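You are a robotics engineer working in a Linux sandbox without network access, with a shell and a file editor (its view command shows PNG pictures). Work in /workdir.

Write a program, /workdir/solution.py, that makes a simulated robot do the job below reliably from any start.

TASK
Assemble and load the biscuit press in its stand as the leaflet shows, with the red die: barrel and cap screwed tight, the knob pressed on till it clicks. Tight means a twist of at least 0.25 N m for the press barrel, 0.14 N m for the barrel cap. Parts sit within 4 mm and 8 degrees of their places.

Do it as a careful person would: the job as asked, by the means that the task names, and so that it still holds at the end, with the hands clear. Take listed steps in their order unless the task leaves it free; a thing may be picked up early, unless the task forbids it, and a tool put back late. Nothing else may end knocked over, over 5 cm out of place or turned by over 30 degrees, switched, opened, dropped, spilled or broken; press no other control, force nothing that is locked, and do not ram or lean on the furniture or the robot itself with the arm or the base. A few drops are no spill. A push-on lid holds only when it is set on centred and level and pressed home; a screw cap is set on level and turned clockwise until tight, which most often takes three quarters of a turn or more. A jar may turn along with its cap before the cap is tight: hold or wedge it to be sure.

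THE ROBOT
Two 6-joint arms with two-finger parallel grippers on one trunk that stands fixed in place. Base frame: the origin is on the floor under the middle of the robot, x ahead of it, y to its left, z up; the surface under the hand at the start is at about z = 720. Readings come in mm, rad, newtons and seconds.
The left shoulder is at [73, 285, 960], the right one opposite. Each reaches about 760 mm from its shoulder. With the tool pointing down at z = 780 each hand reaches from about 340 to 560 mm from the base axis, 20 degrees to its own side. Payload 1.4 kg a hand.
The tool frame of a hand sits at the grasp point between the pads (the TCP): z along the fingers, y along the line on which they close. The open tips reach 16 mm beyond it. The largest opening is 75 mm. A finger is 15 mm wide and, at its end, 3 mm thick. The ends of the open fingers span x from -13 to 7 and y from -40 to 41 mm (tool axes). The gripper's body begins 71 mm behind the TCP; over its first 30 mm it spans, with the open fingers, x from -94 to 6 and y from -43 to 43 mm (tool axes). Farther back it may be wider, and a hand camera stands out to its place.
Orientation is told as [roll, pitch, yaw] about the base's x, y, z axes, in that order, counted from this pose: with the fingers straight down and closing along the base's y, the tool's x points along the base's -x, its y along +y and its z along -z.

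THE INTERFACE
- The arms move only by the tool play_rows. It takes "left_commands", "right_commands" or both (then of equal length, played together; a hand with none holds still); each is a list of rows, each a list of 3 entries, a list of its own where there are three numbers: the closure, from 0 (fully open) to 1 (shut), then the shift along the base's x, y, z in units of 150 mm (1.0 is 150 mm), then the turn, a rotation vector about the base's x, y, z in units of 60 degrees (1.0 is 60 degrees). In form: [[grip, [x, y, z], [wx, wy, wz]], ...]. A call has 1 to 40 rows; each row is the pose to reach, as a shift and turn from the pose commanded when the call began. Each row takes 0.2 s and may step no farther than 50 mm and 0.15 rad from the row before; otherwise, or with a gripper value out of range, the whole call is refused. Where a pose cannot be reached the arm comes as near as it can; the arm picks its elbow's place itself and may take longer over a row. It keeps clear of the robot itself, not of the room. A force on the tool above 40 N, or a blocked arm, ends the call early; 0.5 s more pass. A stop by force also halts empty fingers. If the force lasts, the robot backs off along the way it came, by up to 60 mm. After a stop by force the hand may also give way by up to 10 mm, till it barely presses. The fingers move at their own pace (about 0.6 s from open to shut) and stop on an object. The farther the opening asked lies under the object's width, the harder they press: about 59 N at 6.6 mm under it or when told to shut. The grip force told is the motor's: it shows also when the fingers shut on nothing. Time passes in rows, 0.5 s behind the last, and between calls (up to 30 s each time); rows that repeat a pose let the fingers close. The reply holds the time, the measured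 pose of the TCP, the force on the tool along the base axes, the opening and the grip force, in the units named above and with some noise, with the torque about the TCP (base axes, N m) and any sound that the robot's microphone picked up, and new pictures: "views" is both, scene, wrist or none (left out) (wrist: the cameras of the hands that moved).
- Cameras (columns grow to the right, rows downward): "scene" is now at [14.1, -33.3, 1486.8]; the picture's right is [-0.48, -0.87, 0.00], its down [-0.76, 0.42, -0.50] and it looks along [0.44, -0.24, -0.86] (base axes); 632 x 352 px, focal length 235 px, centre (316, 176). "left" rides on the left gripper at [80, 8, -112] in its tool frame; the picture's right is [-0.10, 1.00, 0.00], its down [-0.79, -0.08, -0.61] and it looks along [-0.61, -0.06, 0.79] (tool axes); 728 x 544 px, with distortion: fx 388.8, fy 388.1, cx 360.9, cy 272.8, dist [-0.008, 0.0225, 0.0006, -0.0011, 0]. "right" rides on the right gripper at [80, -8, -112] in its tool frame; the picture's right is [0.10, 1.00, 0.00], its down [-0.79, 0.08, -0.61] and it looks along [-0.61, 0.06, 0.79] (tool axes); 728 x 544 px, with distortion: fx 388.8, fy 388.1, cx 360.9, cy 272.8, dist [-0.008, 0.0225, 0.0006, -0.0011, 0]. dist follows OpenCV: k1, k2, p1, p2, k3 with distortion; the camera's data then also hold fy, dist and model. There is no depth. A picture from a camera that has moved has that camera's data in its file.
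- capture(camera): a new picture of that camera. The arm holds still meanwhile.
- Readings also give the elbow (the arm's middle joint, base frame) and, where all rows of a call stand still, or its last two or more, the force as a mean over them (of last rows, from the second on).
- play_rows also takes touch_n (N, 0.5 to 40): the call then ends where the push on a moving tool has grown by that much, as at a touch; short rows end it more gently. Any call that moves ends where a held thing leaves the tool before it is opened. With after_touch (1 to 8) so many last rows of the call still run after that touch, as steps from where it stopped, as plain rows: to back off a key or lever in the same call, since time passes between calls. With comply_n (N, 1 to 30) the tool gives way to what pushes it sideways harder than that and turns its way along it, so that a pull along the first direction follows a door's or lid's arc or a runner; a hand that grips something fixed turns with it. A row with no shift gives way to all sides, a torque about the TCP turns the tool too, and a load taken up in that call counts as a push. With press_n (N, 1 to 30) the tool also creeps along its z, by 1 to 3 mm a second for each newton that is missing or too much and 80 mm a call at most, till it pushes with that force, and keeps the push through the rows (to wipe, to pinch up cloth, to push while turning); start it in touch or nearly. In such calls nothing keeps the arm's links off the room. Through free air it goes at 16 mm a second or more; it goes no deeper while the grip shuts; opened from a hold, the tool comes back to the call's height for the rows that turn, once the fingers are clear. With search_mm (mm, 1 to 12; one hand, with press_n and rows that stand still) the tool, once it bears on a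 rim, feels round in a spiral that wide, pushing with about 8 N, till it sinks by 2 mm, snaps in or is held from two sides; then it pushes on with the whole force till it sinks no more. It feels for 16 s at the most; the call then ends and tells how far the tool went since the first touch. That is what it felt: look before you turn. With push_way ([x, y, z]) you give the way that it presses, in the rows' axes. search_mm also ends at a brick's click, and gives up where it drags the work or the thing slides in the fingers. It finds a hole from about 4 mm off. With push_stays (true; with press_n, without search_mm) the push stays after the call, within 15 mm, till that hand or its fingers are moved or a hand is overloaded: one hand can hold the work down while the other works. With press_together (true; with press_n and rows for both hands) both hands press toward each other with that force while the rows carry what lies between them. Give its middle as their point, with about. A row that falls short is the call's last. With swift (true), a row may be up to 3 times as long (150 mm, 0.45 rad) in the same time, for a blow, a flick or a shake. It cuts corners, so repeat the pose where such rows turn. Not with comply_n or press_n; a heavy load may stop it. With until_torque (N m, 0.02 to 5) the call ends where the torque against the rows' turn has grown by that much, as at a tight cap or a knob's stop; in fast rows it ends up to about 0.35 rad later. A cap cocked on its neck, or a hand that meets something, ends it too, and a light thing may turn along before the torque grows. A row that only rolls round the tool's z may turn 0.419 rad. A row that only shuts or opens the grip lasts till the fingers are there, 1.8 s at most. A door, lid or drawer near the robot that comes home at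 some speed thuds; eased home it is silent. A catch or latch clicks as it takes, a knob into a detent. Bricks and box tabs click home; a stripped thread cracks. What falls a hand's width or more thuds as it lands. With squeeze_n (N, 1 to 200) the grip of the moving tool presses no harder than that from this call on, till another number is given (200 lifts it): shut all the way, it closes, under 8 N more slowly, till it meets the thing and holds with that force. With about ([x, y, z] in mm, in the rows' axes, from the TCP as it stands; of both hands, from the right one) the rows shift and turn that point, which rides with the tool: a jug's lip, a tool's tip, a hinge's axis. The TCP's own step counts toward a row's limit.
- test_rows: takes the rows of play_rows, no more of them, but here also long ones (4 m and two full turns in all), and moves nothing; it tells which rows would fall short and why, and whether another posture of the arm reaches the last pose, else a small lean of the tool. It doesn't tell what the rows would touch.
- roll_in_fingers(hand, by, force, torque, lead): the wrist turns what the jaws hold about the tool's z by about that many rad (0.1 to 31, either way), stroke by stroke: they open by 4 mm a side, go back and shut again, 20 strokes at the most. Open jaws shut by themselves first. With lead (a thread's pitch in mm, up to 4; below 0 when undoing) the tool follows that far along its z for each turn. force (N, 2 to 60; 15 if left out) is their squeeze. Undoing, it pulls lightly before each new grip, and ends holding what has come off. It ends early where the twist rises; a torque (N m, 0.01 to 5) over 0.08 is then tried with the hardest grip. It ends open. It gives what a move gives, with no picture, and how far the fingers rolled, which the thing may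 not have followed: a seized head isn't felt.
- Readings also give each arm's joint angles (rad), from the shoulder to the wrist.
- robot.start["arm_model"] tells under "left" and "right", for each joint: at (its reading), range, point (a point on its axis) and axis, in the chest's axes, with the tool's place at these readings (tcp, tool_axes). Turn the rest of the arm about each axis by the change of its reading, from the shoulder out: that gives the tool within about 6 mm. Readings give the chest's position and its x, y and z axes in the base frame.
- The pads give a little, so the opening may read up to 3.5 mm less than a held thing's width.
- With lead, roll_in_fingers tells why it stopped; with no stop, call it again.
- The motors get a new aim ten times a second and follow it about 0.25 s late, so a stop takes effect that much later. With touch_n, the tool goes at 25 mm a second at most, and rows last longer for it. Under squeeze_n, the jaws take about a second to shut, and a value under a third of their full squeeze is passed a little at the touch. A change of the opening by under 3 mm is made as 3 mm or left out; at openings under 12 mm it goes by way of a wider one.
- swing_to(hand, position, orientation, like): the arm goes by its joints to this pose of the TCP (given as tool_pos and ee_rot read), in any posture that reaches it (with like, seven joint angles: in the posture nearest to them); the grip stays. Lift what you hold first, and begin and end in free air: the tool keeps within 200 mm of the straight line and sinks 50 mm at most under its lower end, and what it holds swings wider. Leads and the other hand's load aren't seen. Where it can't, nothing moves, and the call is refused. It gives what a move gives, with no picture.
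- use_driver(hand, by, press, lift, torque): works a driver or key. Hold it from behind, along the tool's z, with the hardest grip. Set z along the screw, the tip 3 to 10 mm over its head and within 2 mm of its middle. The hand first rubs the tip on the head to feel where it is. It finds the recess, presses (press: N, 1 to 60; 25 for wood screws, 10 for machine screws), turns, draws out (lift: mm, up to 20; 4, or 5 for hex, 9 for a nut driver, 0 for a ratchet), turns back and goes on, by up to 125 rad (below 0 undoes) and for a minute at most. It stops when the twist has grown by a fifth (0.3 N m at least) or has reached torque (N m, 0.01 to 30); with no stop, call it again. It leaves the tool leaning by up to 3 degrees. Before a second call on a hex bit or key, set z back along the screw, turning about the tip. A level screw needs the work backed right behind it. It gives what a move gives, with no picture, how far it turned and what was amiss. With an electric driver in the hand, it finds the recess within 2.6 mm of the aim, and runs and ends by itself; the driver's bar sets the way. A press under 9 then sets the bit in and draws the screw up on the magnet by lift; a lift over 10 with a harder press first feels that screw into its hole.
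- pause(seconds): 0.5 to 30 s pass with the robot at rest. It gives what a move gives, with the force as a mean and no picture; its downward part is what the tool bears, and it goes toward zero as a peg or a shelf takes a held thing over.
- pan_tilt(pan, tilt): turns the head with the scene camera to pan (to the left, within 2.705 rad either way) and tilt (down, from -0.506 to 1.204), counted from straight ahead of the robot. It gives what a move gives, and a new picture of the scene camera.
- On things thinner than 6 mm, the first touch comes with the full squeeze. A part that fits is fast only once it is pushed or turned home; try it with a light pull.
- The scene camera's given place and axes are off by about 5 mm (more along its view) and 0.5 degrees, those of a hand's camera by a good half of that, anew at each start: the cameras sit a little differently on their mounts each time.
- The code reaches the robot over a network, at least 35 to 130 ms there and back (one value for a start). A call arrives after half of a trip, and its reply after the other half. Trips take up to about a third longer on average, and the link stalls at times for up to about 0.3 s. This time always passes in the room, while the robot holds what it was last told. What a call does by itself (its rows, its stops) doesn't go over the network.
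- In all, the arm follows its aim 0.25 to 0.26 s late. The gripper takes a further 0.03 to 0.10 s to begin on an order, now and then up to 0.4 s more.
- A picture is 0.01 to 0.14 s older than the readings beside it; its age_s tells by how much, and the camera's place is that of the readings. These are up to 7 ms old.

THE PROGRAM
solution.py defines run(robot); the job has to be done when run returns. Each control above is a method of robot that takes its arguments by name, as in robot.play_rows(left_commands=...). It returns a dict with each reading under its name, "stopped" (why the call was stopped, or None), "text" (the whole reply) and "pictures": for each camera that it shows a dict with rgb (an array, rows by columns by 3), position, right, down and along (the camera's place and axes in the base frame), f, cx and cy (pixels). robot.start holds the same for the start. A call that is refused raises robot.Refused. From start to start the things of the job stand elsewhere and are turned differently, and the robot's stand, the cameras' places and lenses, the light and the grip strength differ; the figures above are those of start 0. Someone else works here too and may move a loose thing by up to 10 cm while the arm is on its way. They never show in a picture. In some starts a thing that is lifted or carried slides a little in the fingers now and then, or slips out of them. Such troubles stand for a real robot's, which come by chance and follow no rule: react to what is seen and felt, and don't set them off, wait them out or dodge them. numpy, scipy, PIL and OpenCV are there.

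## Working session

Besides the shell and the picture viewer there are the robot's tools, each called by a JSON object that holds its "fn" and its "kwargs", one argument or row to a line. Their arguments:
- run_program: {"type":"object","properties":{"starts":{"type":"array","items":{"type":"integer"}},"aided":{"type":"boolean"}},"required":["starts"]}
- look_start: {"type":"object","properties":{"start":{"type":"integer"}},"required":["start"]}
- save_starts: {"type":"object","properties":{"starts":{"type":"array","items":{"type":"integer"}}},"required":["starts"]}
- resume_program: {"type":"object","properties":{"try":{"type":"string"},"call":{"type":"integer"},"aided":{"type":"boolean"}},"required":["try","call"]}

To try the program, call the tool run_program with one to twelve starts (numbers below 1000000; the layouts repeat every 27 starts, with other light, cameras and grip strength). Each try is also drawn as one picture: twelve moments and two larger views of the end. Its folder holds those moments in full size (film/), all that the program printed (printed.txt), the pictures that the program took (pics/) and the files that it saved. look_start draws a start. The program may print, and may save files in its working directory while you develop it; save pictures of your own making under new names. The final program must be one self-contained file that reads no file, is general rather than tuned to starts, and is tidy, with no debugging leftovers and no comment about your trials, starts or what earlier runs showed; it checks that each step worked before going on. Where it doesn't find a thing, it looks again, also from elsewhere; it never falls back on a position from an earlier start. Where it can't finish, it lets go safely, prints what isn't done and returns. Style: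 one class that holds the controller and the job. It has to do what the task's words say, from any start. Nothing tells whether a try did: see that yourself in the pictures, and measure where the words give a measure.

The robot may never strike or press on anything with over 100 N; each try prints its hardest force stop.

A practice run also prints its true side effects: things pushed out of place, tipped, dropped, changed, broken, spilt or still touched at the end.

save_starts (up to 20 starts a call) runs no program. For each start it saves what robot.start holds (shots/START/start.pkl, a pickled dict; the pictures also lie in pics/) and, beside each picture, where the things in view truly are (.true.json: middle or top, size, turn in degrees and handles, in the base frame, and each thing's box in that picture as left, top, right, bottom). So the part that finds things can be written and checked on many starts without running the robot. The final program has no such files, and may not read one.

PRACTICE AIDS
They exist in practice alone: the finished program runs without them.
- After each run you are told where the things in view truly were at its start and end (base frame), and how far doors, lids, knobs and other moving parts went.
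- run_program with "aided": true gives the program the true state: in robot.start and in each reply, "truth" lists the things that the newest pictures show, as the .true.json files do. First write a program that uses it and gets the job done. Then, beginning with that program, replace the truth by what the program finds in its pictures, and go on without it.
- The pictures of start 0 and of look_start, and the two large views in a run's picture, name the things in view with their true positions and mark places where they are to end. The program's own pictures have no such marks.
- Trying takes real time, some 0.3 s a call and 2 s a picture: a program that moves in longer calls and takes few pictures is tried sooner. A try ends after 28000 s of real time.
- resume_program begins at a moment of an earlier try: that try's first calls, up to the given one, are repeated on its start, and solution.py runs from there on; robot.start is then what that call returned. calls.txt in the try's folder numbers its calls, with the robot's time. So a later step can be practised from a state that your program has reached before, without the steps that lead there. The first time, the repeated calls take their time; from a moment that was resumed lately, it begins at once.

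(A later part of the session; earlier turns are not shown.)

```bash
cd /workdir/dev; cat src/1_geometry.py src/2_models.py
```

```text
"""Assemble and load the biscuit press: ring, red die, barrel, dough, plunger, cap, knob.

Every picture is matched against edge models of the parts. One Kalman filter holds the poses
of the parts together with the errors of both arms and of the cameras, so the robot calibrates
itself while it works. Grasps and paths are planned against the filter's world. Lengths are in
mm, angles in rad; a pose is a 4 x 4 matrix, and most helpers also take stacks of poses.
"""
from functools import cache
from itertools import product
from types import SimpleNamespace as Record

import cv2
import numpy as np
from numpy.linalg import inv, norm, solve
from scipy.spatial import ConvexHull
from scipy.spatial.transform import Rotation

cv2.setNumThreads(1)

DEG = np.pi / 180
X, Y, Z = np.eye(3)


# ---------------------------------------------------------------- poses

def pose(shift=(0, 0, 0), turn=(0, 0, 0)):
    """The pose with this shift and rotation vector."""
    shift, turn = np.broadcast_arrays(np.asarray(shift, float), np.asarray(turn, float))
    out = np.zeros(shift.shape[:-1] + (4, 4))
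    matrices = Rotation.from_rotvec(turn.reshape(-1, 3).copy()).as_matrix()
    out[..., :3, :3] = matrices.reshape(shift.shape + (3,))
    out[..., :3, 3] = shift
    out[..., 3, 3] = 1
    return out


def spin(axis, angle):
    return pose(turn=np.multiply.outer(angle, axis))


def slide(axis, length):
    return pose(np.multiply.outer(length, axis))


def nudge(step):
    """The pose of a six-vector: shift, then rotation vector."""
    return pose(step[..., :3], step[..., 3:])


def twist(frame):
    """The six-vector of a pose; undoes nudge."""
    return np.concatenate([frame[..., :3, 3], Rotation.from_matrix(frame[..., :3, :3]).as_rotvec()], -1)


def carry(frame, points):
    """Points of a frame, expressed in its parent."""
    return points @ frame[..., :3, :3].swapaxes(-1, -2) + frame[..., None, :3, 3]


def adjoint(frame):
    """Matrix that expresses a small motion of a frame in its parent's coordinates."""
    out = np.zeros((6, 6))
    out[:3, :3] = out[3:, 3:] = frame[:3, :3]
    out[:3, 3:] = np.cross(frame[:3, 3], frame[:3, :3].T).T
    return out


def spread(shift, turn):
    """Covariance of a pose from standard deviations in mm and degrees."""
    return np.diag(np.r_[np.ones(3) * shift, np.ones(3) * turn * DEG] ** 2)


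def lean(frame):
    """Angle between a frame's z axis and the vertical."""
    return np.arccos(np.clip(frame[..., 2, 2], -1, 1))


def bearing(frame):
    """How far a frame is turned clockwise about the z axis, from -1 rad on."""
    return (np.arctan2(frame[0, 1], frame[0, 0]) + 1) % (2 * np.pi) - 1


def in_steps(start, tools):
    """The poses of a path, with more put in wherever a step would be too long for one row."""
    path = [start]
    for tool in tools:
        move = twist(inv(path[-1]) @ tool)
        count = int(max(norm(move[:3]) / 46, norm(move[3:]) / 0.145)) + 1
        path.extend(path[-1] @ nudge(np.outer(np.arange(1, count + 1) / count, move)))
    return np.array(path[1:])


# ---------------------------------------------------------------- arms

SIDE = {"left": 1, "right": -1}
FINGERS_DOWN = spin(Y, np.pi)
JOINT_OFFSETS = [(0, 0, 0), (20, 0, 0), (0, 0, 264), (245, 0, 60), (0, 0, -74), (0, 0, 0)]
JOINT_AXES = np.array([Z, Y, Y, Y, X, Z])
JOINT_ZEROS = np.array([0, 0, -np.pi / 2, -np.pi / 2, 0, 0])
JOINT_MIN = np.array([-2.0, -1.535, 0.35, -1.535, -1.535, -2.059])
JOINT_MAX = np.array([2.0, 2.059, 3.054, 1.535, 1.535, 2.059])
JOINT_FLEX = np.array([0, 0.04, 0.02, 0.45, 1.0, 0]) * DEG     # per N m of load
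JOINT_GIVE = 1 / np.array([80, 80, 80, 10, 10, 10])             # of the motors, per N m
JOINT_FRICTION = np.array([0.17, 0.42, 0.28, 0.33, 0.22, 0.19]) * DEG     # how far a joint trails its aim
SHOULDER_PLAY = 0.12 * DEG
TOOL = pose((-44, 0, -166.3)) @ FINGERS_DOWN
LINK_MASSES = [(1, (0, 0, 132), 1.5), (2, (122, 0, 30), 1.0), (3, (0, 0, -37), 0.8),
               (5, (0, 0, -41), 0.7), (5, (-124, 0, -55), 0.1)]    # joint, centre, kg


def shoulder(hand):
    return np.array([60, 300.0 * SIDE[hand], 960])


def joint_frames(hand, joints, errors=None):
    """Poses of the six joints after their turns; errors are extra poses ahead of each joint."""
    frame, frames = pose(shoulder(hand)), []
    for j in range(6):
        frame = frame @ pose(JOINT_OFFSETS[j])
        if errors is not None:
            frame = frame @ errors[j]
        frame = frame @ spin(JOINT_AXES[j], joints[..., j] + JOINT_ZEROS[j])
        frames.append(frame)
    return frames


def forward(hand, joints):
    """Tool pose of the ideal arm, as the robot reads and is commanded."""
    return joint_frames(hand, joints)[-1] @ TOOL


def backward(hand, tool):
    """Joint angles of the ideal arm for a tool pose; out of reach, the elbow leaves its range."""
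    flange = tool @ inv(TOOL)
    wrist = flange[..., :3, 3] - shoulder(hand)
    swing = np.arctan2(wrist[..., 1], wrist[..., 0])
    rest = spin(Z, -swing) @ flange
    pitch = np.arctan2(rest[..., 0, 2], rest[..., 2, 2])
    out = np.hypot(wrist[..., 0], wrist[..., 1]) - 20 + 74 * np.sin(pitch)
    up = wrist[..., 2] + 74 * np.cos(pitch)
    upper, fore = 264, np.hypot(245, 60)
    bend = np.arccos(np.clip((out**2 + up**2 - upper**2 - fore**2) / (2 * upper * fore), -1, 1))
    lift = np.arctan2(out, up) - np.arctan2(fore * np.sin(bend), upper + fore * np.cos(bend))
    elbow = bend + np.arctan2(60, 245)
    return np.stack([swing, lift, elbow, pitch + np.pi - lift - elbow,
                     np.arcsin(np.clip(-rest[..., 1, 2], -1, 1)),
                     np.arctan2(rest[..., 1, 0], rest[..., 1, 1])], -1)


def joint_room(joints):
    """Angle left to the nearest joint limit."""
    return np.minimum(joints - JOINT_MIN, JOINT_MAX - joints).min(-1)


def stretch(joints):
    """From 0 to 1 as the elbow straightens; near full reach the readings are far less true."""
    return np.clip((0.95 - joints[..., 2]) / 0.6, 0, 1)


def jacobian(hand, joints, point):
    """Per joint: how its turn moves a point of the tool (m) and turns the tool."""
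    frames = np.array(joint_frames(hand, joints))
    axes = (frames[:, :3, :3] @ JOINT_AXES[:, :, None])[:, :, 0]
    return np.c_[np.cross(axes, point - frames[:, :3, 3]) / 1000, axes]


def sag(hand, joints):
    """How far the arm's own weight bends each joint beyond its reading."""
    frames, torque = joint_frames(hand, joints), np.zeros(np.shape(joints))
    for link, centre, mass in LINK_MASSES:
        centre = frames[link][..., :3, :] @ (*centre, 1)
        for j in range(1, link + 1):
            arm, axis = centre - frames[j][..., :3, 3], frames[j][..., :3, :3] @ JOINT_AXES[j]
            torque[..., j] += 9.81e-3 * mass * (arm[..., 0] * axis[..., 1] - arm[..., 1] * axis[..., 0])
    return torque * JOINT_FLEX


def finger_hulls(width):
    """Corner points of the convex pieces of the gripper, in the tool frame."""
    tip = [(5.5, 0, 16), (5.9, 2.6, 16.3), (-8.2, 0, 15), (-8.2, 2.6, 15)]
    middle = [(6, 0, -11.5), (6.1, 7.4, -11.5), (-31, 0, -11.5), (-31, 4, -11.5)]
    root = [(6.4, 0, -50), (6.4, 23.2, -50), (-64, 0, -50), (-64, 20, -50)]
    plate = list(product((-94, 9), (-3, 25), (-72, -60)))
    pieces = [(np.array(piece, float) + (0, width / 2, 0)) * (1, side, 1)
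              for piece in (tip + middle, middle + root, root + plate) for side in (1, -1)]
    return pieces + [np.array(list(product((-94, 9), (-44, 44), (-101, -60))), float)]


def hand_balls(width):
    """Balls (x, y, z, radius) that fill the gripper, its camera and the wrist."""
    finger = [(3.7, 1.5, 14.5, 1.7), (-1.5, 1.5, 14.2, 1.7), (-6.6, 1.5, 13.5, 1.7)]
    for z, thick, back in ((8, 4, -14), (0, 5.4, -21), (-11, 7.4, -31), (-23, 12, -41),
                           (-36, 17, -52), (-52, 23, -68)):
        finger += [(x, thick / 2, z, thick / 2) for x in np.linspace(6 - thick / 2, back + thick / 2, 4)]
    finger += [(x, y, -68, 7) for x in np.linspace(-88, 3, 6) for y in (2, 18)]
    finger = np.array(finger) + (0, width / 2, 0, 0)
    body = [(x, y, -80, 16) for x in np.linspace(-80, -8, 4) for y in (-29, 0, 29)]
    body += [(-44, 0, -120, 42), (-44, 0, -166, 42), (20, 0, -120, 16), (50, 0, -122, 16), (87, 0, -121, 27)]
    return np.vstack([finger, finger * (1, -1, 1, 1), body])


def forearm(frames):
    """Centres of balls along the forearm and the wrist."""
    elbow, wrist = frames[2][..., None, :3, 3], frames[3][..., None, :3, 3]
    return wrist + np.linspace(0, 1, 5)[:, None] * (elbow - wrist)


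def other_hand(hand):
    return "left" if hand == "right" else "right"


def between(route, *counts):
    """Postures along the legs of a route, so many on each leg."""
    counts = np.broadcast_to(counts, len(route) - 1)
    return np.vstack([np.linspace(a, b, n, endpoint=False) for a, b, n in zip(route, route[1:], counts)] + [route[-1]])


# ---------------------------------------------------------------- models

BOARD_TOP, TABLE_TOP = 730.0, 720.0
BOARD_HALF = np.array([360.0, 140.0])


def outline(corners, z):
    """The sides of a level polygon as line segments."""
    return [((*a, z), (*b, z)) for a, b in zip(corners, np.roll(corners, -1, 0))]


def rectangle(x0, x1, y0, y1):
    return [(x0, y0), (x1, y0), (x1, y1), (x0, y1)]


def prism(corners, z0, z1):
    return [(*corner, z) for corner in corners for z in (z0, z1)]


def rings(*circles, count=8):
    """Points on level circles (radius, z) round the z axis."""
    angles = np.arange(count) * 2 * np.pi / count
    return np.vstack([np.c_[r * np.cos(angles), r * np.sin(angles), np.full(count, z)] for r, z in circles])


def along(lines, step):
    """Points and tangents spaced along line segments."""
    points, tangents = [np.zeros((0, 3))], [np.zeros((0, 3))]
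    for a, b in np.array(lines, float):
        count = max(1, int(norm(b - a) / step))
        points.append(a + np.outer((np.arange(count) + 0.5) / count, b - a))
        tangents.append(np.tile((b - a) / norm(b - a), (count, 1)))
    return np.vstack(points), np.vstack(tangents)


def model(circles=(), lines=(), walls=(), tubes=(), hulls=(), tints=(), step=2.0, rests=(0,), side=90, lookalikes=()):
    """A thing in its own frame (z up from its foot).

    circles (r, z), lines (a, b) and the sides of walls (r, z0, z1) show as edges in a picture;
    tubes (inner r, outer r, z0, z1) and convex hulls are its solid; tints pair a colour with
    points that show it. Its axis may lean by any of its rests (degrees, the usual one first), and
    leans by side when it lies. Moved by one of its lookalikes, it shows nearly the same edges.
    """
    points, tangents = along(lines, step)
    for r, z in circles:
        circle = rings((r, z), count=int(2 * np.pi * r / step))
        points, tangents = np.vstack([points, circle]), np.vstack([tangents, np.cross(Z, circle) / r])
    skin = [rings((r, z0), (r, (z0 + z1) / 2), (r, z1), count=12) for _, r, z0, z1 in tubes]
    skin = np.vstack(skin + [np.array(hull, float) for hull in hulls] or [points])
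    planes = [np.unique(ConvexHull(hull).equations.round(5), axis=0) for hull in hulls]
    centre = (skin.min(0) + skin.max(0)) / 2
    return Record(points=points, tangents=tangents, walls=walls, tubes=tubes, planes=planes, tints=tints,
                  skin=skin, centre=centre, size=norm(skin - centre, axis=1).max(), rests=rests, side=side,
                  lookalikes=np.reshape(lookalikes, (-1, 4, 4)))


def board_model():
    top = rectangle(-359.6, 359.6, -139.6, 139.6)
    inner, outer = (along(outline(rectangle(-360 - d, 360 + d, -140 - d, 140 + d), 0), 50)[0] for d in (-14, 12))
    return model(lines=outline(top, -0.9), hulls=[prism(top, -10, -0.9)], step=6,
                 tints=[("pale", inner), ("dim", outer)])


def stand_model():
    base = rectangle(-74.15, 74.15, -54.4, 54.4)
    block = np.array([(47.8, 4.9), (47.8, 33.7), (10, 33.7), (34.6, 4.9)])
    blocks = [block * signs for signs in product((1, -1), repeat=2)]
    lines = outline(base, 0.5) + outline(base, 15.5)
    lines += [side for corners in blocks for z in (16.55, 28) for side in outline(corners, z)]
    return model(lines=lines, hulls=[prism(base, 0, 15.5)] + [prism(b, 16.55, 28) for b in blocks], step=3,
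                 tints=[("dim", np.array(list(product((-65, -30, 30, 65), (-45, -18, 18, 45), (15,)))))])


def ring_model():
    wings = [rectangle(side * 28.5, side * 43.6, -3.7, 3.7) for side in (1, -1)]
    lines = [side for wing in wings for z in (0.3, 15.8) for side in outline(wing, z)[:3]]
    lines += [((*corner, 0.3), (*corner, 15.8)) for wing in wings for corner in wing[1:3]]
    return model(circles=[(28.62, 24.3), (26.33, 24.3), (28.7, 0.3), (18, 5), (25.4, 5)], lines=2 * lines,
                 walls=[(29, 1, 23)], tubes=[(26.3, 28.6, 0.3, 24.3), (18, 28, 0.3, 5)],
                 hulls=[prism(wing, 0.3, 15.8) for wing in wings],
                 tints=[("steel", rings((27, 12), (20, 3)))], rests=(0, 90, 180),
                 lookalikes=spin(Z, np.arange(15, 180, 15) * DEG))


def die_model(colour):
    return model(circles=[(23.93, 7.9), (23.68, 0.75)], walls=[(24, 2, 6)], tubes=[(0, 23.7, 0, 7.9)],
                 tints=[(colour, rings((20, 6), (4, 8)))])


MODELS = {
    "board": board_model(),
    "stand": stand_model(),
    "green die": die_model("green"),
    "yellow die": die_model("yellow"),
    "die": die_model("red"),
    "knob": model(circles=[(17.5, 25.8), (17.7, 16.2), (11.5, 0.3)], walls=[(17.8, 17, 24), (11.7, 1, 14)],
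                  tubes=[(0, 17.5, 16.2, 25.8), (0, 11.5, 0, 16.2), (0, 10, 25.8, 28.5)],
                  tints=[("red", rings((14, 21), (7, 8)))], rests=(0, 70, 90, 180), side=70),
    "dough": model(circles=[(18.6, 69.6), (19.4, 1.2)], walls=[(20, 3, 67)], tubes=[(0, 18.6, 0, 69.6), (0, 19.9, 4, 66)],
                   tints=[("yellow", rings((14, 8), (14, 35), (12, 67), count=6))], rests=(0, 90)),
    "cap": model(circles=[(28.9, 18.7), (28.7, 0.2), (6.9, 19)], walls=[(28.9, 2, 17)],
                 tubes=[(0, 28.7, 0.2, 18.7)], tints=[("dark", rings((24, 5), (20, 15)))], rests=(0, 90, 180)),
    "barrel": model(circles=[(24.47, 0), (24.47, 99.7), (21.5, 0), (21.5, 99.7), (26.8, 44.9), (26.8, 74.9)],
                    walls=[(24.6, 3, 43), (24.6, 77, 97), (27, 47, 73)],
                    tubes=[(21.5, 24.47, 0, 99.7), (21.5, 26.8, 44.9, 74.9)],
                    tints=[("dark", rings((27, 53), (27, 61), (27, 69), count=18)[np.arange(54) % 18 < 2])], rests=(90, 0, 180),
                    lookalikes=pose(np.outer((100, 120), Z), np.pi * X)),
    "ring": ring_model(),
    "plunger": model(circles=[(20.26, 12.1), (20.5, 0.3), (3, 66.3)], walls=[(20.7, 1, 11), (4.9, 14, 62)],
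                     tubes=[(0, 20.26, 0.3, 12.1), (0, 4.9, 12.1, 63), (0, 3, 63, 66.3)],
                     tints=[("steel", rings((16, 8), (1, 45)))], rests=(0, 106), side=106),
}

# The counters behind and to the right of the work table, and what stands on them, in the board's frame.
SURROUNDINGS = model(hulls=[prism(rectangle(-900, 900, 235, 900), -300, 145),
                            prism(rectangle(-900, 900, 285, 900), 0, 420),
                            prism(rectangle(390, 900, -120, 900), -300, 145),
                            prism(rectangle(460, 900, -120, 900), 0, 220)])

# The robot's own table and, round the z axis, the foot of an arm.
TRUNK = model(hulls=[prism(rectangle(-200, 165, -445, 445), 760, 866)])
ARM_FOOT = model(tubes=[(0, 62, -100, 52)], circles=[(62, 0)])


def squeezed(shape, axis, width):
    """A soft, round shape that is pressed to this width along an axis of its frame."""
    factor = width / (2 * shape.walls[0][0])
    press = np.eye(3) - (1 - factor) * np.outer(axis, axis)
    return Record(**{**vars(shape), "points": shape.points @ press, "tangents": shape.tangents @ press,
                     "walls": np.array(shape.walls) * (factor, 1, 1),
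                     "tubes": np.array(shape.tubes) * (1, factor, 1, 1)})


def finger_model(width):
    """The fingers' edges as their own camera sees them."""
    chains = np.array([[(5.9, 2.6, 16.3), (6.1, 7.4, -11.5), (6.35, 23.2, -50)],
                       [(5, 0, 15.9), (-8.2, 0, 14.8), (-44, 1.6, -28.4)]]) + (0, width / 2, 0)
    return model(lines=[chain[i:i + 2] * (1, side, 1) for chain in chains for i in (0, 1) for side in (1, -1)])


@cache
def hand_model(width):
    """The solid of a gripper with its wrist and its camera, in the tool frame."""
    wrist, camera = product((-86, -2), (-42, 42), (-208, -101)), product((-2, 107), (-22, 22), (-141, -101))
    return model(hulls=finger_hulls(width) + [list(wrist), list(camera)])


def distance(shape, points):
    """Lower bound of the distance from points (in the shape's frame) to its solid; negative inside."""
    out = np.full(points.shape[:-1], np.inf)
    radius, z = np.hypot(points[..., 0], points[..., 1]), points[..., 2]
    for _, outer, z0, z1 in shape.tubes:
        out = np.minimum(out, np.maximum(radius - outer, np.maximum(z0 - z, z - z1)))
    for planes in shape.planes:
        out = np.minimum(out, (points @ planes[:, :3].T + planes[:, 3]).max(-1))
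    return out


def eased(gap, bonus):
    """A gap that counts as wider by up to the bonus, as long as it is a gap."""
    return gap + np.clip(1.5 * gap, 0, bonus)


def hidden(shape, points, eye, skin=0.25):
    """Which of the points the shape hides from the eye; all in the shape's frame."""
    rays, out = eye - points, np.zeros(len(points), bool)
    a = (rays[:, :2] ** 2).sum(1) + 1e-12
    b, c = (points[:, :2] * rays[:, :2]).sum(1), (points[:, :2] ** 2).sum(1)
    with np.errstate(all="ignore"):
        for inner, outer, z0, z1 in shape.tubes:
            ends = (np.array([[z0 + skin], [z1 - skin]]) - points[:, 2]) / rays[:, 2]
            first, last = np.maximum(ends.min(0), 0), np.minimum(ends.max(0), 1)
            t = np.array([first, last, np.clip(-b / a, first, last)])
            radius = np.sqrt(a * t * t + 2 * b * t + c)
            out |= (first < last) & (radius[2] < outer - skin) & (radius.max(0) > inner + skin * (inner > 0))
        for planes in shape.planes:
            rate = rays @ planes[:, :3].T
            t = -(points @ planes[:, :3].T + planes[:, 3] + skin) / rate
            out |= np.where(rate < 0, t, 0).max(1).clip(0) < np.where(rate >= 0, t, 1).min(1).clip(None, 1)
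    return out
```

```bash
cd /workdir/dev; cat src/6_motion.py src/7_planning.py; sed -n 1,110p src/4_filter.py
```

```text
    # ------------------------------------------------------------ moving

    def clearance(self, hand, joints, width, ignore=()):
        """For each posture: the least gap between the hand, its load and its forearm, and anything else."""
        _, frames, tools = self.true_arm(hand, joints)
        balls, load = hand_balls(width), self.held(hand)
        if load and load not in ignore:
            skin = carry(self.frames[load], MODELS[load].skin)
            balls = np.vstack([balls, np.c_[skin, np.zeros(len(skin))]])
        points = np.concatenate([carry(tools, balls[:, :3]), forearm(frames)], 1)
        radii = np.r_[balls[:, 3], np.full(points.shape[1] - len(balls), 40)]
        gaps = eased((points[..., 2] - radii).min(1) - TABLE_TOP, FLOOR_BONUS)
        far = forearm(self.true_arm(other_hand(hand), self.joints[other_hand(hand)])[1])
        gaps = np.minimum(gaps, norm(points[:, ::4, None] - far, axis=-1).min((1, 2)) - 100)
        solids = [(MODELS[name], self.world(name), FLOOR_BONUS if name == "board" else self.slack)
                  for name in self.things() if name not in ignore and self.parents[name] not in SIDE]
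        solids.append((*self.other_gripper(hand), 0))
        if "board" in self.frames:
            solids.append((SURROUNDINGS, self.world("board"), FLOOR_BONUS + self.slack))
        for shape, frame, bonus in solids:
            near = norm(tools[:, :3, 3] - frame[:3, 3], axis=1) < shape.size + 330
            local = carry(inv(frame), points[near])
            gaps[near] = np.minimum(gaps[near], eased((distance(shape, local) - radii).min(1), bonus))
        near = points[..., 0].min(1) < 250
        read = carry(forward(hand, joints[near]), balls[:, :3])
        own = np.minimum(distance(TRUNK, read), distance(ARM_FOOT, read - shoulder(hand)))
        gaps[near] = np.minimum(gaps[near], (own - balls[:, 3]).min(1))
        return gaps

    def strain(self, hand, tools, width, wanted, ignore=()):
        """Cost of tool poses: it grows near joint limits and obstacles, and is infinite beyond them."""
        flat = tools.reshape(-1, 4, 4)
        cost = np.full(len(flat), np.inf)
        tried = np.flatnonzero(joint_room(backward(hand, flat)) > -0.15)
        if len(tried):
            joints = self.aim(hand, flat[tried])
            room = joint_room(joints)
            gaps = self.clearance(hand, joints, width, ignore)
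            soft = ramp(room, 0.25, 0.03) + 2 * ramp(gaps, wanted, wanted / 4) + 14 * stretch(joints)
            cost[tried] = np.where((room > 0.03) & (gaps > wanted / 4), soft, np.inf)
        return cost.reshape(tools.shape[:-2])

    def send(self, hand, tools, **options):
        """Play commanded poses as rows. Falling short, or a stop that is no twist, raises InterruptedError."""
        closure = float(np.clip(1 - self.opening[hand] / 75, 0, 1))
        tools = in_steps(self.command[hand], tools)
        for first in range(0, len(tools), 40):
            start, chunk = self.command[hand], tools[first:first + 40]
            shifts = (chunk[:, :3, 3] - start[:3, 3]) / 150
            turns = twist(chunk @ inv(start))[:, 3:] / (60 * DEG)
            rows = [[closure, shift, turn] for shift, turn in zip(shifts.tolist(), turns.tolist())]
            reply = self.note(self.robot.play_rows(**{hand + "_commands": rows}, **options))
            self.command[hand] = chunk[-1]
            trouble = reply["stopped"] or next((key for key in reply if "out of reach" in key), None)
            if trouble:
                self.command[hand] = self.reading(hand)
                self.adrift.add(hand)
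                if "until_torque" not in options or "torque" not in trouble:
                    raise InterruptedError(trouble)
                break
        return reply

    def follow(self, hand, route, pace=1.0):
        """Move through postures, easing in and out."""
        dense = between(route, 30)
        steps = twist(inv(forward(hand, dense[:-1])) @ forward(hand, dense[1:]))
        lengths = np.maximum(norm(steps[:, :3], axis=1) / 42, norm(steps[:, 3:], axis=1) / 0.135) / pace
        clock = np.r_[0, np.cumsum(lengths)]
        phase = np.linspace(0, 1, int(1.5 * clock[-1]) + 3)[1:]
        times = clock[-1] * phase**2 * (3 - 2 * phase)
        self.send(hand, forward(hand, np.stack([np.interp(times, clock, column) for column in dense.T], -1)))

    def raised(self, hand, joints, lift):
        """A posture that holds the tool higher, leaning it outward as far as the reach requires."""
        tool = forward(hand, joints)
        sideways = np.cross(spin(Z, joints[0])[:3, 0], Z)
        tools = pose(tool[:3, 3] + lift * Z) @ spin(sideways, np.arange(0, 41, 5) * DEG) @ pose(-tool[:3, 3]) @ tool
        options = backward(hand, tools)
        fine = joint_room(options) > min(0.02, joint_room(joints) - 0.001)
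        return options[fine.argmax()] if fine.any() else joints

    def lift(self, hand, height):
        """Raise the tool straight up."""
        if height > 0:
            start = backward(hand, self.command[hand])
            self.follow(hand, np.array([start, self.raised(hand, start, height)]), 0.4)

    def travel(self, hand, goal):
        """Go to a tool pose by the lowest route that stays clear of everything."""
        self.frames[hand, "jitter"] = pose()
        start, end = backward(hand, self.command[hand]), self.aim(hand, goal)
        rise = forward(hand, end)[2, 3] - self.command[hand][2, 3]
        width = max(self.reply[hand + "_gripper_width"], self.opening[hand])
        routes = []
        for lift, level in product((0, 15, 35, 60, 100, 150, 210), (0, 1)):
            route = np.array([start, self.raised(hand, start, lift + level * max(rise, 0)),
                              self.raised(hand, end, lift + level * max(-rise, 0)), end])
            path = between(route, 6, 30, 6)
            gaps, spots = self.clearance(hand, path, width), forward(hand, path)[:, :3, 3]
            allowed = [gaps[i] - 2 + 0.15 * norm(spots - spots[i], axis=1) for i in (0, -1)]
            routes.append(((np.minimum(np.minimum(*allowed), 25) - gaps).max(), route))
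            if routes[-1][0] <= 0:
                break
        self.follow(hand, min(routes, key=lambda pair: pair[0])[1], 0.7 if self.held(hand) else 1.0)
        if hand in self.adrift:
            self.pin(hand)

    def pin(self, hand):
        """In free air, give the hand's pose outright, so that the commanded pose is known exactly."""
        tool = self.command[hand]
        angles = Rotation.from_matrix((tool @ FINGERS_DOWN)[:3, :3]).as_euler("xyz")
        try:
            self.note(self.robot.swing_to(hand=hand, position=tool[:3, 3].tolist(), orientation=angles.tolist(),
                                          like=self.reply[hand + "_joint angles"]))
            self.adrift.discard(hand)
        except self.robot.Refused:
            pass

    def steer(self, hand, tools, **options):
        """Move the real tool from the first of these poses through the rest, leading each joint by its friction."""
        joints = self.aim(hand, tools)
        lead = JOINT_FRICTION * np.clip(np.diff(joints, axis=0) / (0.12 * DEG), -1, 1)
        return self.send(hand, forward(hand, joints[1:] + lead + self.droop[hand]), **options)

    def glide(self, hand, goal, step=8.0, **options):
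        """Move the tool straight to a pose."""
        start = self.world(hand)
        move = twist(inv(start) @ goal)
        count = int(max(norm(move[:3]) / step, norm(move[3:]) / 0.08)) + 1
        self.steer(hand, start @ nudge(np.outer(np.arange(count + 1) / count, move)), **options)

    def settle(self, hand, goal, point, tolerance, tries=4):
        """Bring a point of the tool to rest where the goal pose has it, shaking off the joints' friction."""
        joints = self.aim(hand, goal)
        for _ in range(tries):
            self.send(hand, forward(hand, joints + self.droop[hand] + np.outer(SHAKE_FADE, SHAKE)))
            self.play[hand] *= 0.5
            self.droop[hand] = np.clip(self.droop[hand] + 0.6 * (joints - self.joints[hand]), -1.3 * DEG, 1.3 * DEG)
            miss = (carry(self.world(hand), point[None]) - carry(goal, point[None]))[0]
            if norm(miss * (1, 1, 0.4)) < tolerance:
                return

    def bear(self, hand, goal=None, force=0.0, torque=0.0):
        """Push straight down (N) and twist clockwise (N m) at the pads, at a pose or wherever they are."""
        joints = self.joints[hand] if goal is None else self.aim(hand, goal)
        torques = jacobian(hand, joints, carry(forward(hand, joints), PAD[None])[0]) @ np.r_[-force * Z, -torque * Z]
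        give = JOINT_GIVE if goal is None else JOINT_GIVE + JOINT_FLEX
        route = [backward(hand, self.command[hand]), joints + self.droop[hand] + torques * give]
        return self.send(hand, forward(hand, between(route, 4)[[1, 2, 3, 4, 4, 4]]))

    def grip(self, hand, opening, **options):
        self.opening[hand] = opening
        return self.send(hand, self.command[hand][None], **options)[hand + "_gripper_width"]

    def park(self, hand):
        goal = pose((275, 370 * SIDE[hand], 1005), Z * 0.3 * SIDE[hand]) @ FINGERS_DOWN
        if norm(self.world(hand)[:3, 3] - goal[:3, 3]) > 40:
            self.travel(hand, goal)

    # ------------------------------------------------------------ planning

    def seat(self, name, height):
        """An upright pose on the axis of a part's base, at this height over the base's foot."""
        frame = self.world("stand")
        frame[:3, 3] = carry(self.world(JOB[name].base), height * Z[None])[0]
        return frame

    def pick_costs(self, hand, name, frame, ignore=()):
        """Cost of each grasp of a part at this pose, and of its approach."""
        tools, opening = frame @ grasps(name), open_width(name)
        steep = lean(tools @ FINGERS_DOWN) < 80 * DEG
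        cost = np.full(steep.shape, np.inf)
        cost[steep] = self.strain(hand, tools[steep], opening, 16, ignore)
        fine = np.isfinite(cost)
        cost[fine] += 0.5 * self.strain(hand, tools[fine] @ slide(Z, -BACK_OFF), opening, 16, ignore)
        overhang = norm((carry(tools, PAD[None]) - carry(frame, MODELS[name].centre[None]))[..., 0, :2], axis=-1)
        return cost + 1.5 * lean(tools @ FINGERS_DOWN) + 3 * abs(tools[..., 2, 1]) + overhang / JOB[name].squeeze

    def seat_costs(self, hand, name, holds):
        """Cost of fitting a part with these tool poses in its frame."""
        part = JOB[name]
        cost = sum(self.strain(hand, self.seat(name, height) @ holds, open_width(name), 16, [name]) / 2
                   for height in (part.release + 8, part.entries[0] + HOVER))
        heading = np.arctan2(*(self.seat(name, 0)[:3, 3] - shoulder(hand))[1::-1])
        return cost + 0.3 * ((self.seat(name, 0) @ holds)[..., :3, 0] @ spin(Z, heading)[:3, 0] + 1)

    def finish_costs(self, hand, name):
        """For each grasp: the least cost of fitting the part when it is held so."""
        holds, count = grasps(name), len(TOP_TILTS)
        cost = np.full(holds.shape[:2], np.inf)
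        cost[:count] = self.seat_costs(hand, name, holds[:count]) + 1.5 * abs(TOP_TILTS - 0.15)[:, None]
        if name == "ring":
            return np.minimum(cost, np.roll(cost, len(GRASP_TURNS) // 2, 1))
        return np.broadcast_to(cost.min(1, keepdims=True), cost.shape)

    def free_spots(self, name):
        """Places of the board, in its frame, where a part can be put down between the others."""
        spots = grid(np.arange(-300, 301, 30.0), np.arange(-90, 91, 30.0), [10])
        points = carry(self.world("board"), spots)
        gaps = np.min([distance(MODELS[other], carry(inv(self.world(other)), points))
                       for other in self.things() if other not in (name, "board")], 0)
        order = np.argsort(norm(points[:, :2] - (370, 0.5 * self.world("stand")[1, 3]), axis=1) - 2 * gaps.clip(0, 80))
        spots, chosen = spots[order][gaps[order] > MODELS[name].size * 0.6 + 22] * (1, 1, 0), []
        while len(spots) and len(chosen) < 14:
            chosen.append(spots[0])
            spots = spots[norm(spots - spots[0], axis=1) > 50]
        return chosen

    def rest_poses(self, name):
        """World poses at which a part can be put down: upright, then on its side if it is not upright now."""
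        shape, spots = MODELS[name], self.free_spots(name)
        yaws = (0, 60, 120) if name == "ring" else (0,)
        poses = [pose(spot, Z * yaw * DEG) for spot, yaw in product(spots, yaws)]
        for spot, yaw in product(spots[:5], range(0, 360, 45)) if self.world(name)[2, 2] < 0.5 else ():
            turn = spin(Z, yaw * DEG) @ spin(Y, -shape.side * DEG) @ pose(-shape.centre)
            poses.append(pose(spot - carry(turn, shape.skin)[:, 2].min() * Z) @ turn)
        return [self.world("board") @ frame for frame in poses]

    def routes(self, name, finish):
        """Ways to go on with a part in hand, as (place to put it down or None, costs per hand and grasp)."""
        ways = [(None, finish)]
        yield ways[0]
        for spot in self.rest_poses(name):
            there = {hand: self.pick_costs(hand, name, spot, [name]) for hand in SIDE}
            upright = spot[2, 2] > 0.9
            onward = min((there[hand] + costs[hand]).min() for hand in SIDE for _, costs in ways[:1 if upright else None])
            if upright and name != "ring":
                there = {hand: cost.min(1, keepdims=True) for hand, cost in there.items()}
            way = spot, {hand: cost + onward + RELAY_COST for hand, cost in there.items()}
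            ways += [way] * int(upright)
            yield way

    def plan(self, name):
        """Choose the hand and the grasp, and a place to put the part down if no grasp serves at once."""
        frames = [self.world(name)] + [self.world(name) @ pose(2 * MODELS[name].centre, np.pi * X)] * (name in DROPPED)
        if name != "ring":
            frames = [frame @ spin(Z, np.arctan2(frame[2, 1], frame[2, 0])) for frame in frames]
        best = Record(cost=np.inf)
        for self.slack in (0.0, 4.0, 9.0):
            finish = {hand: self.finish_costs(hand, name) for hand in SIDE}
            picks = [(hand, frame, self.pick_costs(hand, name, frame)) for hand, frame in product(SIDE, frames)]
            floor = min(cost.min() for *_, cost in picks) + min(cost.min() for cost in finish.values()) + RELAY_COST
            for spot, onward in self.routes(name, finish):
                for hand, frame, cost in picks:
                    cost = cost + onward[hand]
                    index = np.unravel_index(cost.argmin(), cost.shape)
                    if cost[index] < best.cost:
                        best = Record(hand=hand, frame=frame, grasp=grasps(name)[index], cost=cost[index], spot=spot)
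                if best.cost <= floor:
                    break
            if np.isfinite(best.cost):
                return best
        raise RuntimeError(f"the {name} is out of reach")

    def plan_stroke(self, name):
        """The hand, and its poses in the frame of a screwed part, for the best clockwise stroke."""
        holds = spin(Z, -STROKE_STEP * np.arange(72)) @ grasps(name)[:len(TOP_TILTS), :1]
        options = []
        for hand in SIDE:
            cost = sum(self.strain(hand, self.seat(name, height) @ holds, open_width(name), 16, [name]) / 2
                       for height in (JOB[name].seat, JOB[name].rest + 10))
            gain = 4.5 - cost - 2.5 * abs(TOP_TILTS - 0.15)[:, None]
            totals = np.cumsum([np.roll(gain, -i, 1) for i in range(40)], 0)
            count, row, first = np.unravel_index(totals.argmax(), totals.shape)
            options.append((totals.max(), hand, np.roll(holds[row], -first, 0)[:count + 1]))
        _, hand, stroke = max(options, key=lambda option: option[0])
        if len(stroke) < 4:
            raise RuntimeError(f"there is no room to turn the {name}")
        return hand, stroke


# ---------------------------------------------------------------- the robot and its job

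LINK_DOUBT = [spread(2, 0.35 + 1.1 * axis) for axis in JOINT_AXES]
GOOD_SUPPORT = 0.35       # share of a model's edges that a picture must show to confirm a pose
FOUND_SUPPORT = 0.40      # the same for a thing that is searched for
SURE_SUPPORT = 0.55       # the same where one or two pictures have to do
SIGHT_LINE = np.array([-0.36, 0, 0.93])     # from a hand's camera past its fingertips
FLOOR_BONUS = 10.0        # well-known flat surfaces may be approached this much closer
PAD = np.array([-1.0, 0, 11])               # the spot of the finger pads that meets a part's axis
TIP_CORNERS = np.array([(5.5, 16.0), (-8.2, 15.0)]) - PAD[::2]
TOP_TILTS = np.arange(-60, 76, 7.5) * DEG
SIDE_TILTS = np.array([-135, -112, -90, -75, -60, -45, 45, 60, 75, 90, 112, 135, 180]) * DEG
GRASP_TURNS = np.arange(0, 360, 15) * DEG
BACK_OFF = 60.0
HOVER = 30.0
STROKE_STEP = 5 * DEG
RELAY_COST = 3.0
ATTEMPTS = 30
PITCH = 3.0
PECKS = np.vstack([np.zeros((3, 3)), rings((1.0, 0), count=6)[[0, 3, 1, 4, 2, 5]], rings((2.0, 0), count=6)])
SHAKE = np.array([0.4, 0.7, -0.6, 0.6, 0.6, 0.6]) * DEG
SHAKE_FADE = np.array([1, -0.85, 0.7, -0.6, 0.5, -0.4, 0.3, -0.2, 0])

# The leaflet's steps. Heights are those of the part's foot over the foot of its base: where it
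# could meet a rim (entries), where it is let go (release), where it then lies (rest) and where it
# ends (seat). On the part, the fingertips reach down to tip, and from the side they take it at one
# of its middles. Gripped with its squeeze (N), it is as wide as its width.
JOB = {
    "ring": Record(base="stand", entries=[28], release=15, rest=16, seat=16,
                   tip=13.5, middles=[12], squeeze=60, width=57),
    "die": Record(base="ring", entries=[24.3], release=20.5, rest=5, seat=5,
                  tip=3.5, middles=[4.5], squeeze=20, width=46.5),
    "barrel": Record(base="ring", entries=[24.3], release=18, rest=20.5, seat=12.5,
                     tip=48, middles=[60, 30, 88], squeeze=60, width=52),
    "dough": Record(base="barrel", entries=[100], release=46, rest=0, seat=0,
                    tip=60, middles=[35], squeeze=3, width=36),
    "plunger": Record(base="barrel", entries=[100], release=70, rest=70, seat=70,
                      tip=40, middles=[40], squeeze=40, width=9),
    "cap": Record(base="barrel", entries=[120, 100], release=93, rest=95.5, seat=88,
                  tip=4, middles=[9.5], squeeze=40, width=57),
    "knob": Record(base="plunger", entries=[66.3], release=55, rest=54, seat=54,
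                   tip=13, middles=[20], squeeze=60, width=34.5),
}
TIGHT = {"barrel": 0.25, "cap": 0.14}       # N m
TWIST_MARGIN = 0.22                         # N m, for the joints' friction in the readings
DROPPED = ("die", "dough")                  # the same either way up, and let go above their places


def grasps(name):
    """Tool poses in a part's frame. Rows: from above at each tilt, then from the side and below;
    columns: turns about the part's axis."""
    part = JOB[name]
    drops = (np.c_[np.sin(TOP_TILTS), np.cos(TOP_TILTS)] @ TIP_CORNERS.T).max(1)
    tilts, heights = np.vstack([np.c_[TOP_TILTS, part.tip + drops], grid(SIDE_TILTS, part.middles)]).T
    tilted = slide(Z, heights) @ spin(Y, -tilts) @ FINGERS_DOWN @ pose(-PAD)
    return spin(Z, GRASP_TURNS) @ tilted[:, None]


def open_width(name):
    return min(75, JOB[name].width + 25)


def grip_doubt(frame, shift, turn):
    """Covariance of a part at this pose in the tool: it can slide and turn between the pads."""
    local = adjoint(inv(frame) @ pose(PAD))
    own = spread(0.01, (0.01, 0.01, 0.5 * turn))
    return local @ spread((shift, 0.4, shift), (0.6, turn, 0.6)) @ local.T + own


class BiscuitPress:
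    """Sees, plans and moves, and with that does the job."""

    def __init__(self, robot):
        self.robot = robot
        self.reply = robot.start
        self.joints = {hand: backward(hand, self.reading(hand)) for hand in SIDE}
        self.play = dict.fromkeys(SIDE, 0.0)
        self.droop = {hand: np.zeros(6) for hand in SIDE}
        self.command = {hand: self.reading(hand) for hand in SIDE}
        self.opening = {hand: robot.start[hand + "_gripper_width"] for hand in SIDE}
        self.adrift = set()         # hands whose commanded pose is known only roughly
        self.lost = set()           # things that are not where they were last seen
        self.slack = 0.0            # how much closer than usual the hands may come to other things
        self.clicked = False        # whether the knob has been heard to click
        self.sounds = []
        links = [*range(6), "tool", "jitter", "camera"]
        names = [*product(SIDE, links), "scene", *MODELS]
        self.slots = {name: slice(6 * i, 6 * i + 6) for i, name in enumerate(names)}
        self.cov = np.zeros((6 * len(names), 6 * len(names)))
        self.frames, self.parents = {}, {}
        for hand in SIDE:
            for j in range(6):
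                self.believe((hand, j), pose(), LINK_DOUBT[j])
            self.believe((hand, "tool"), pose(), spread(0.7, 0.2))
            self.believe((hand, "jitter"), pose(), spread(0.2, 0.04))
            mount = inv(self.reading(hand)) @ camera_pose(robot.start["pictures"][hand])
            self.believe((hand, "camera"), mount, spread((2, 2, 4), 0.2), hand)

    # ------------------------------------------------------------ the filter

    def believe(self, name, frame, cov, parent=None):
        """Start a frame afresh at this pose in its parent."""
        slot = self.slots[name]
        self.frames[name], self.parents[name] = frame, parent
        self.lost.discard(name)
        self.cov[slot, :] = self.cov[:, slot] = 0
        self.cov[slot, slot] = cov

    def loosen(self, name, cov):
```

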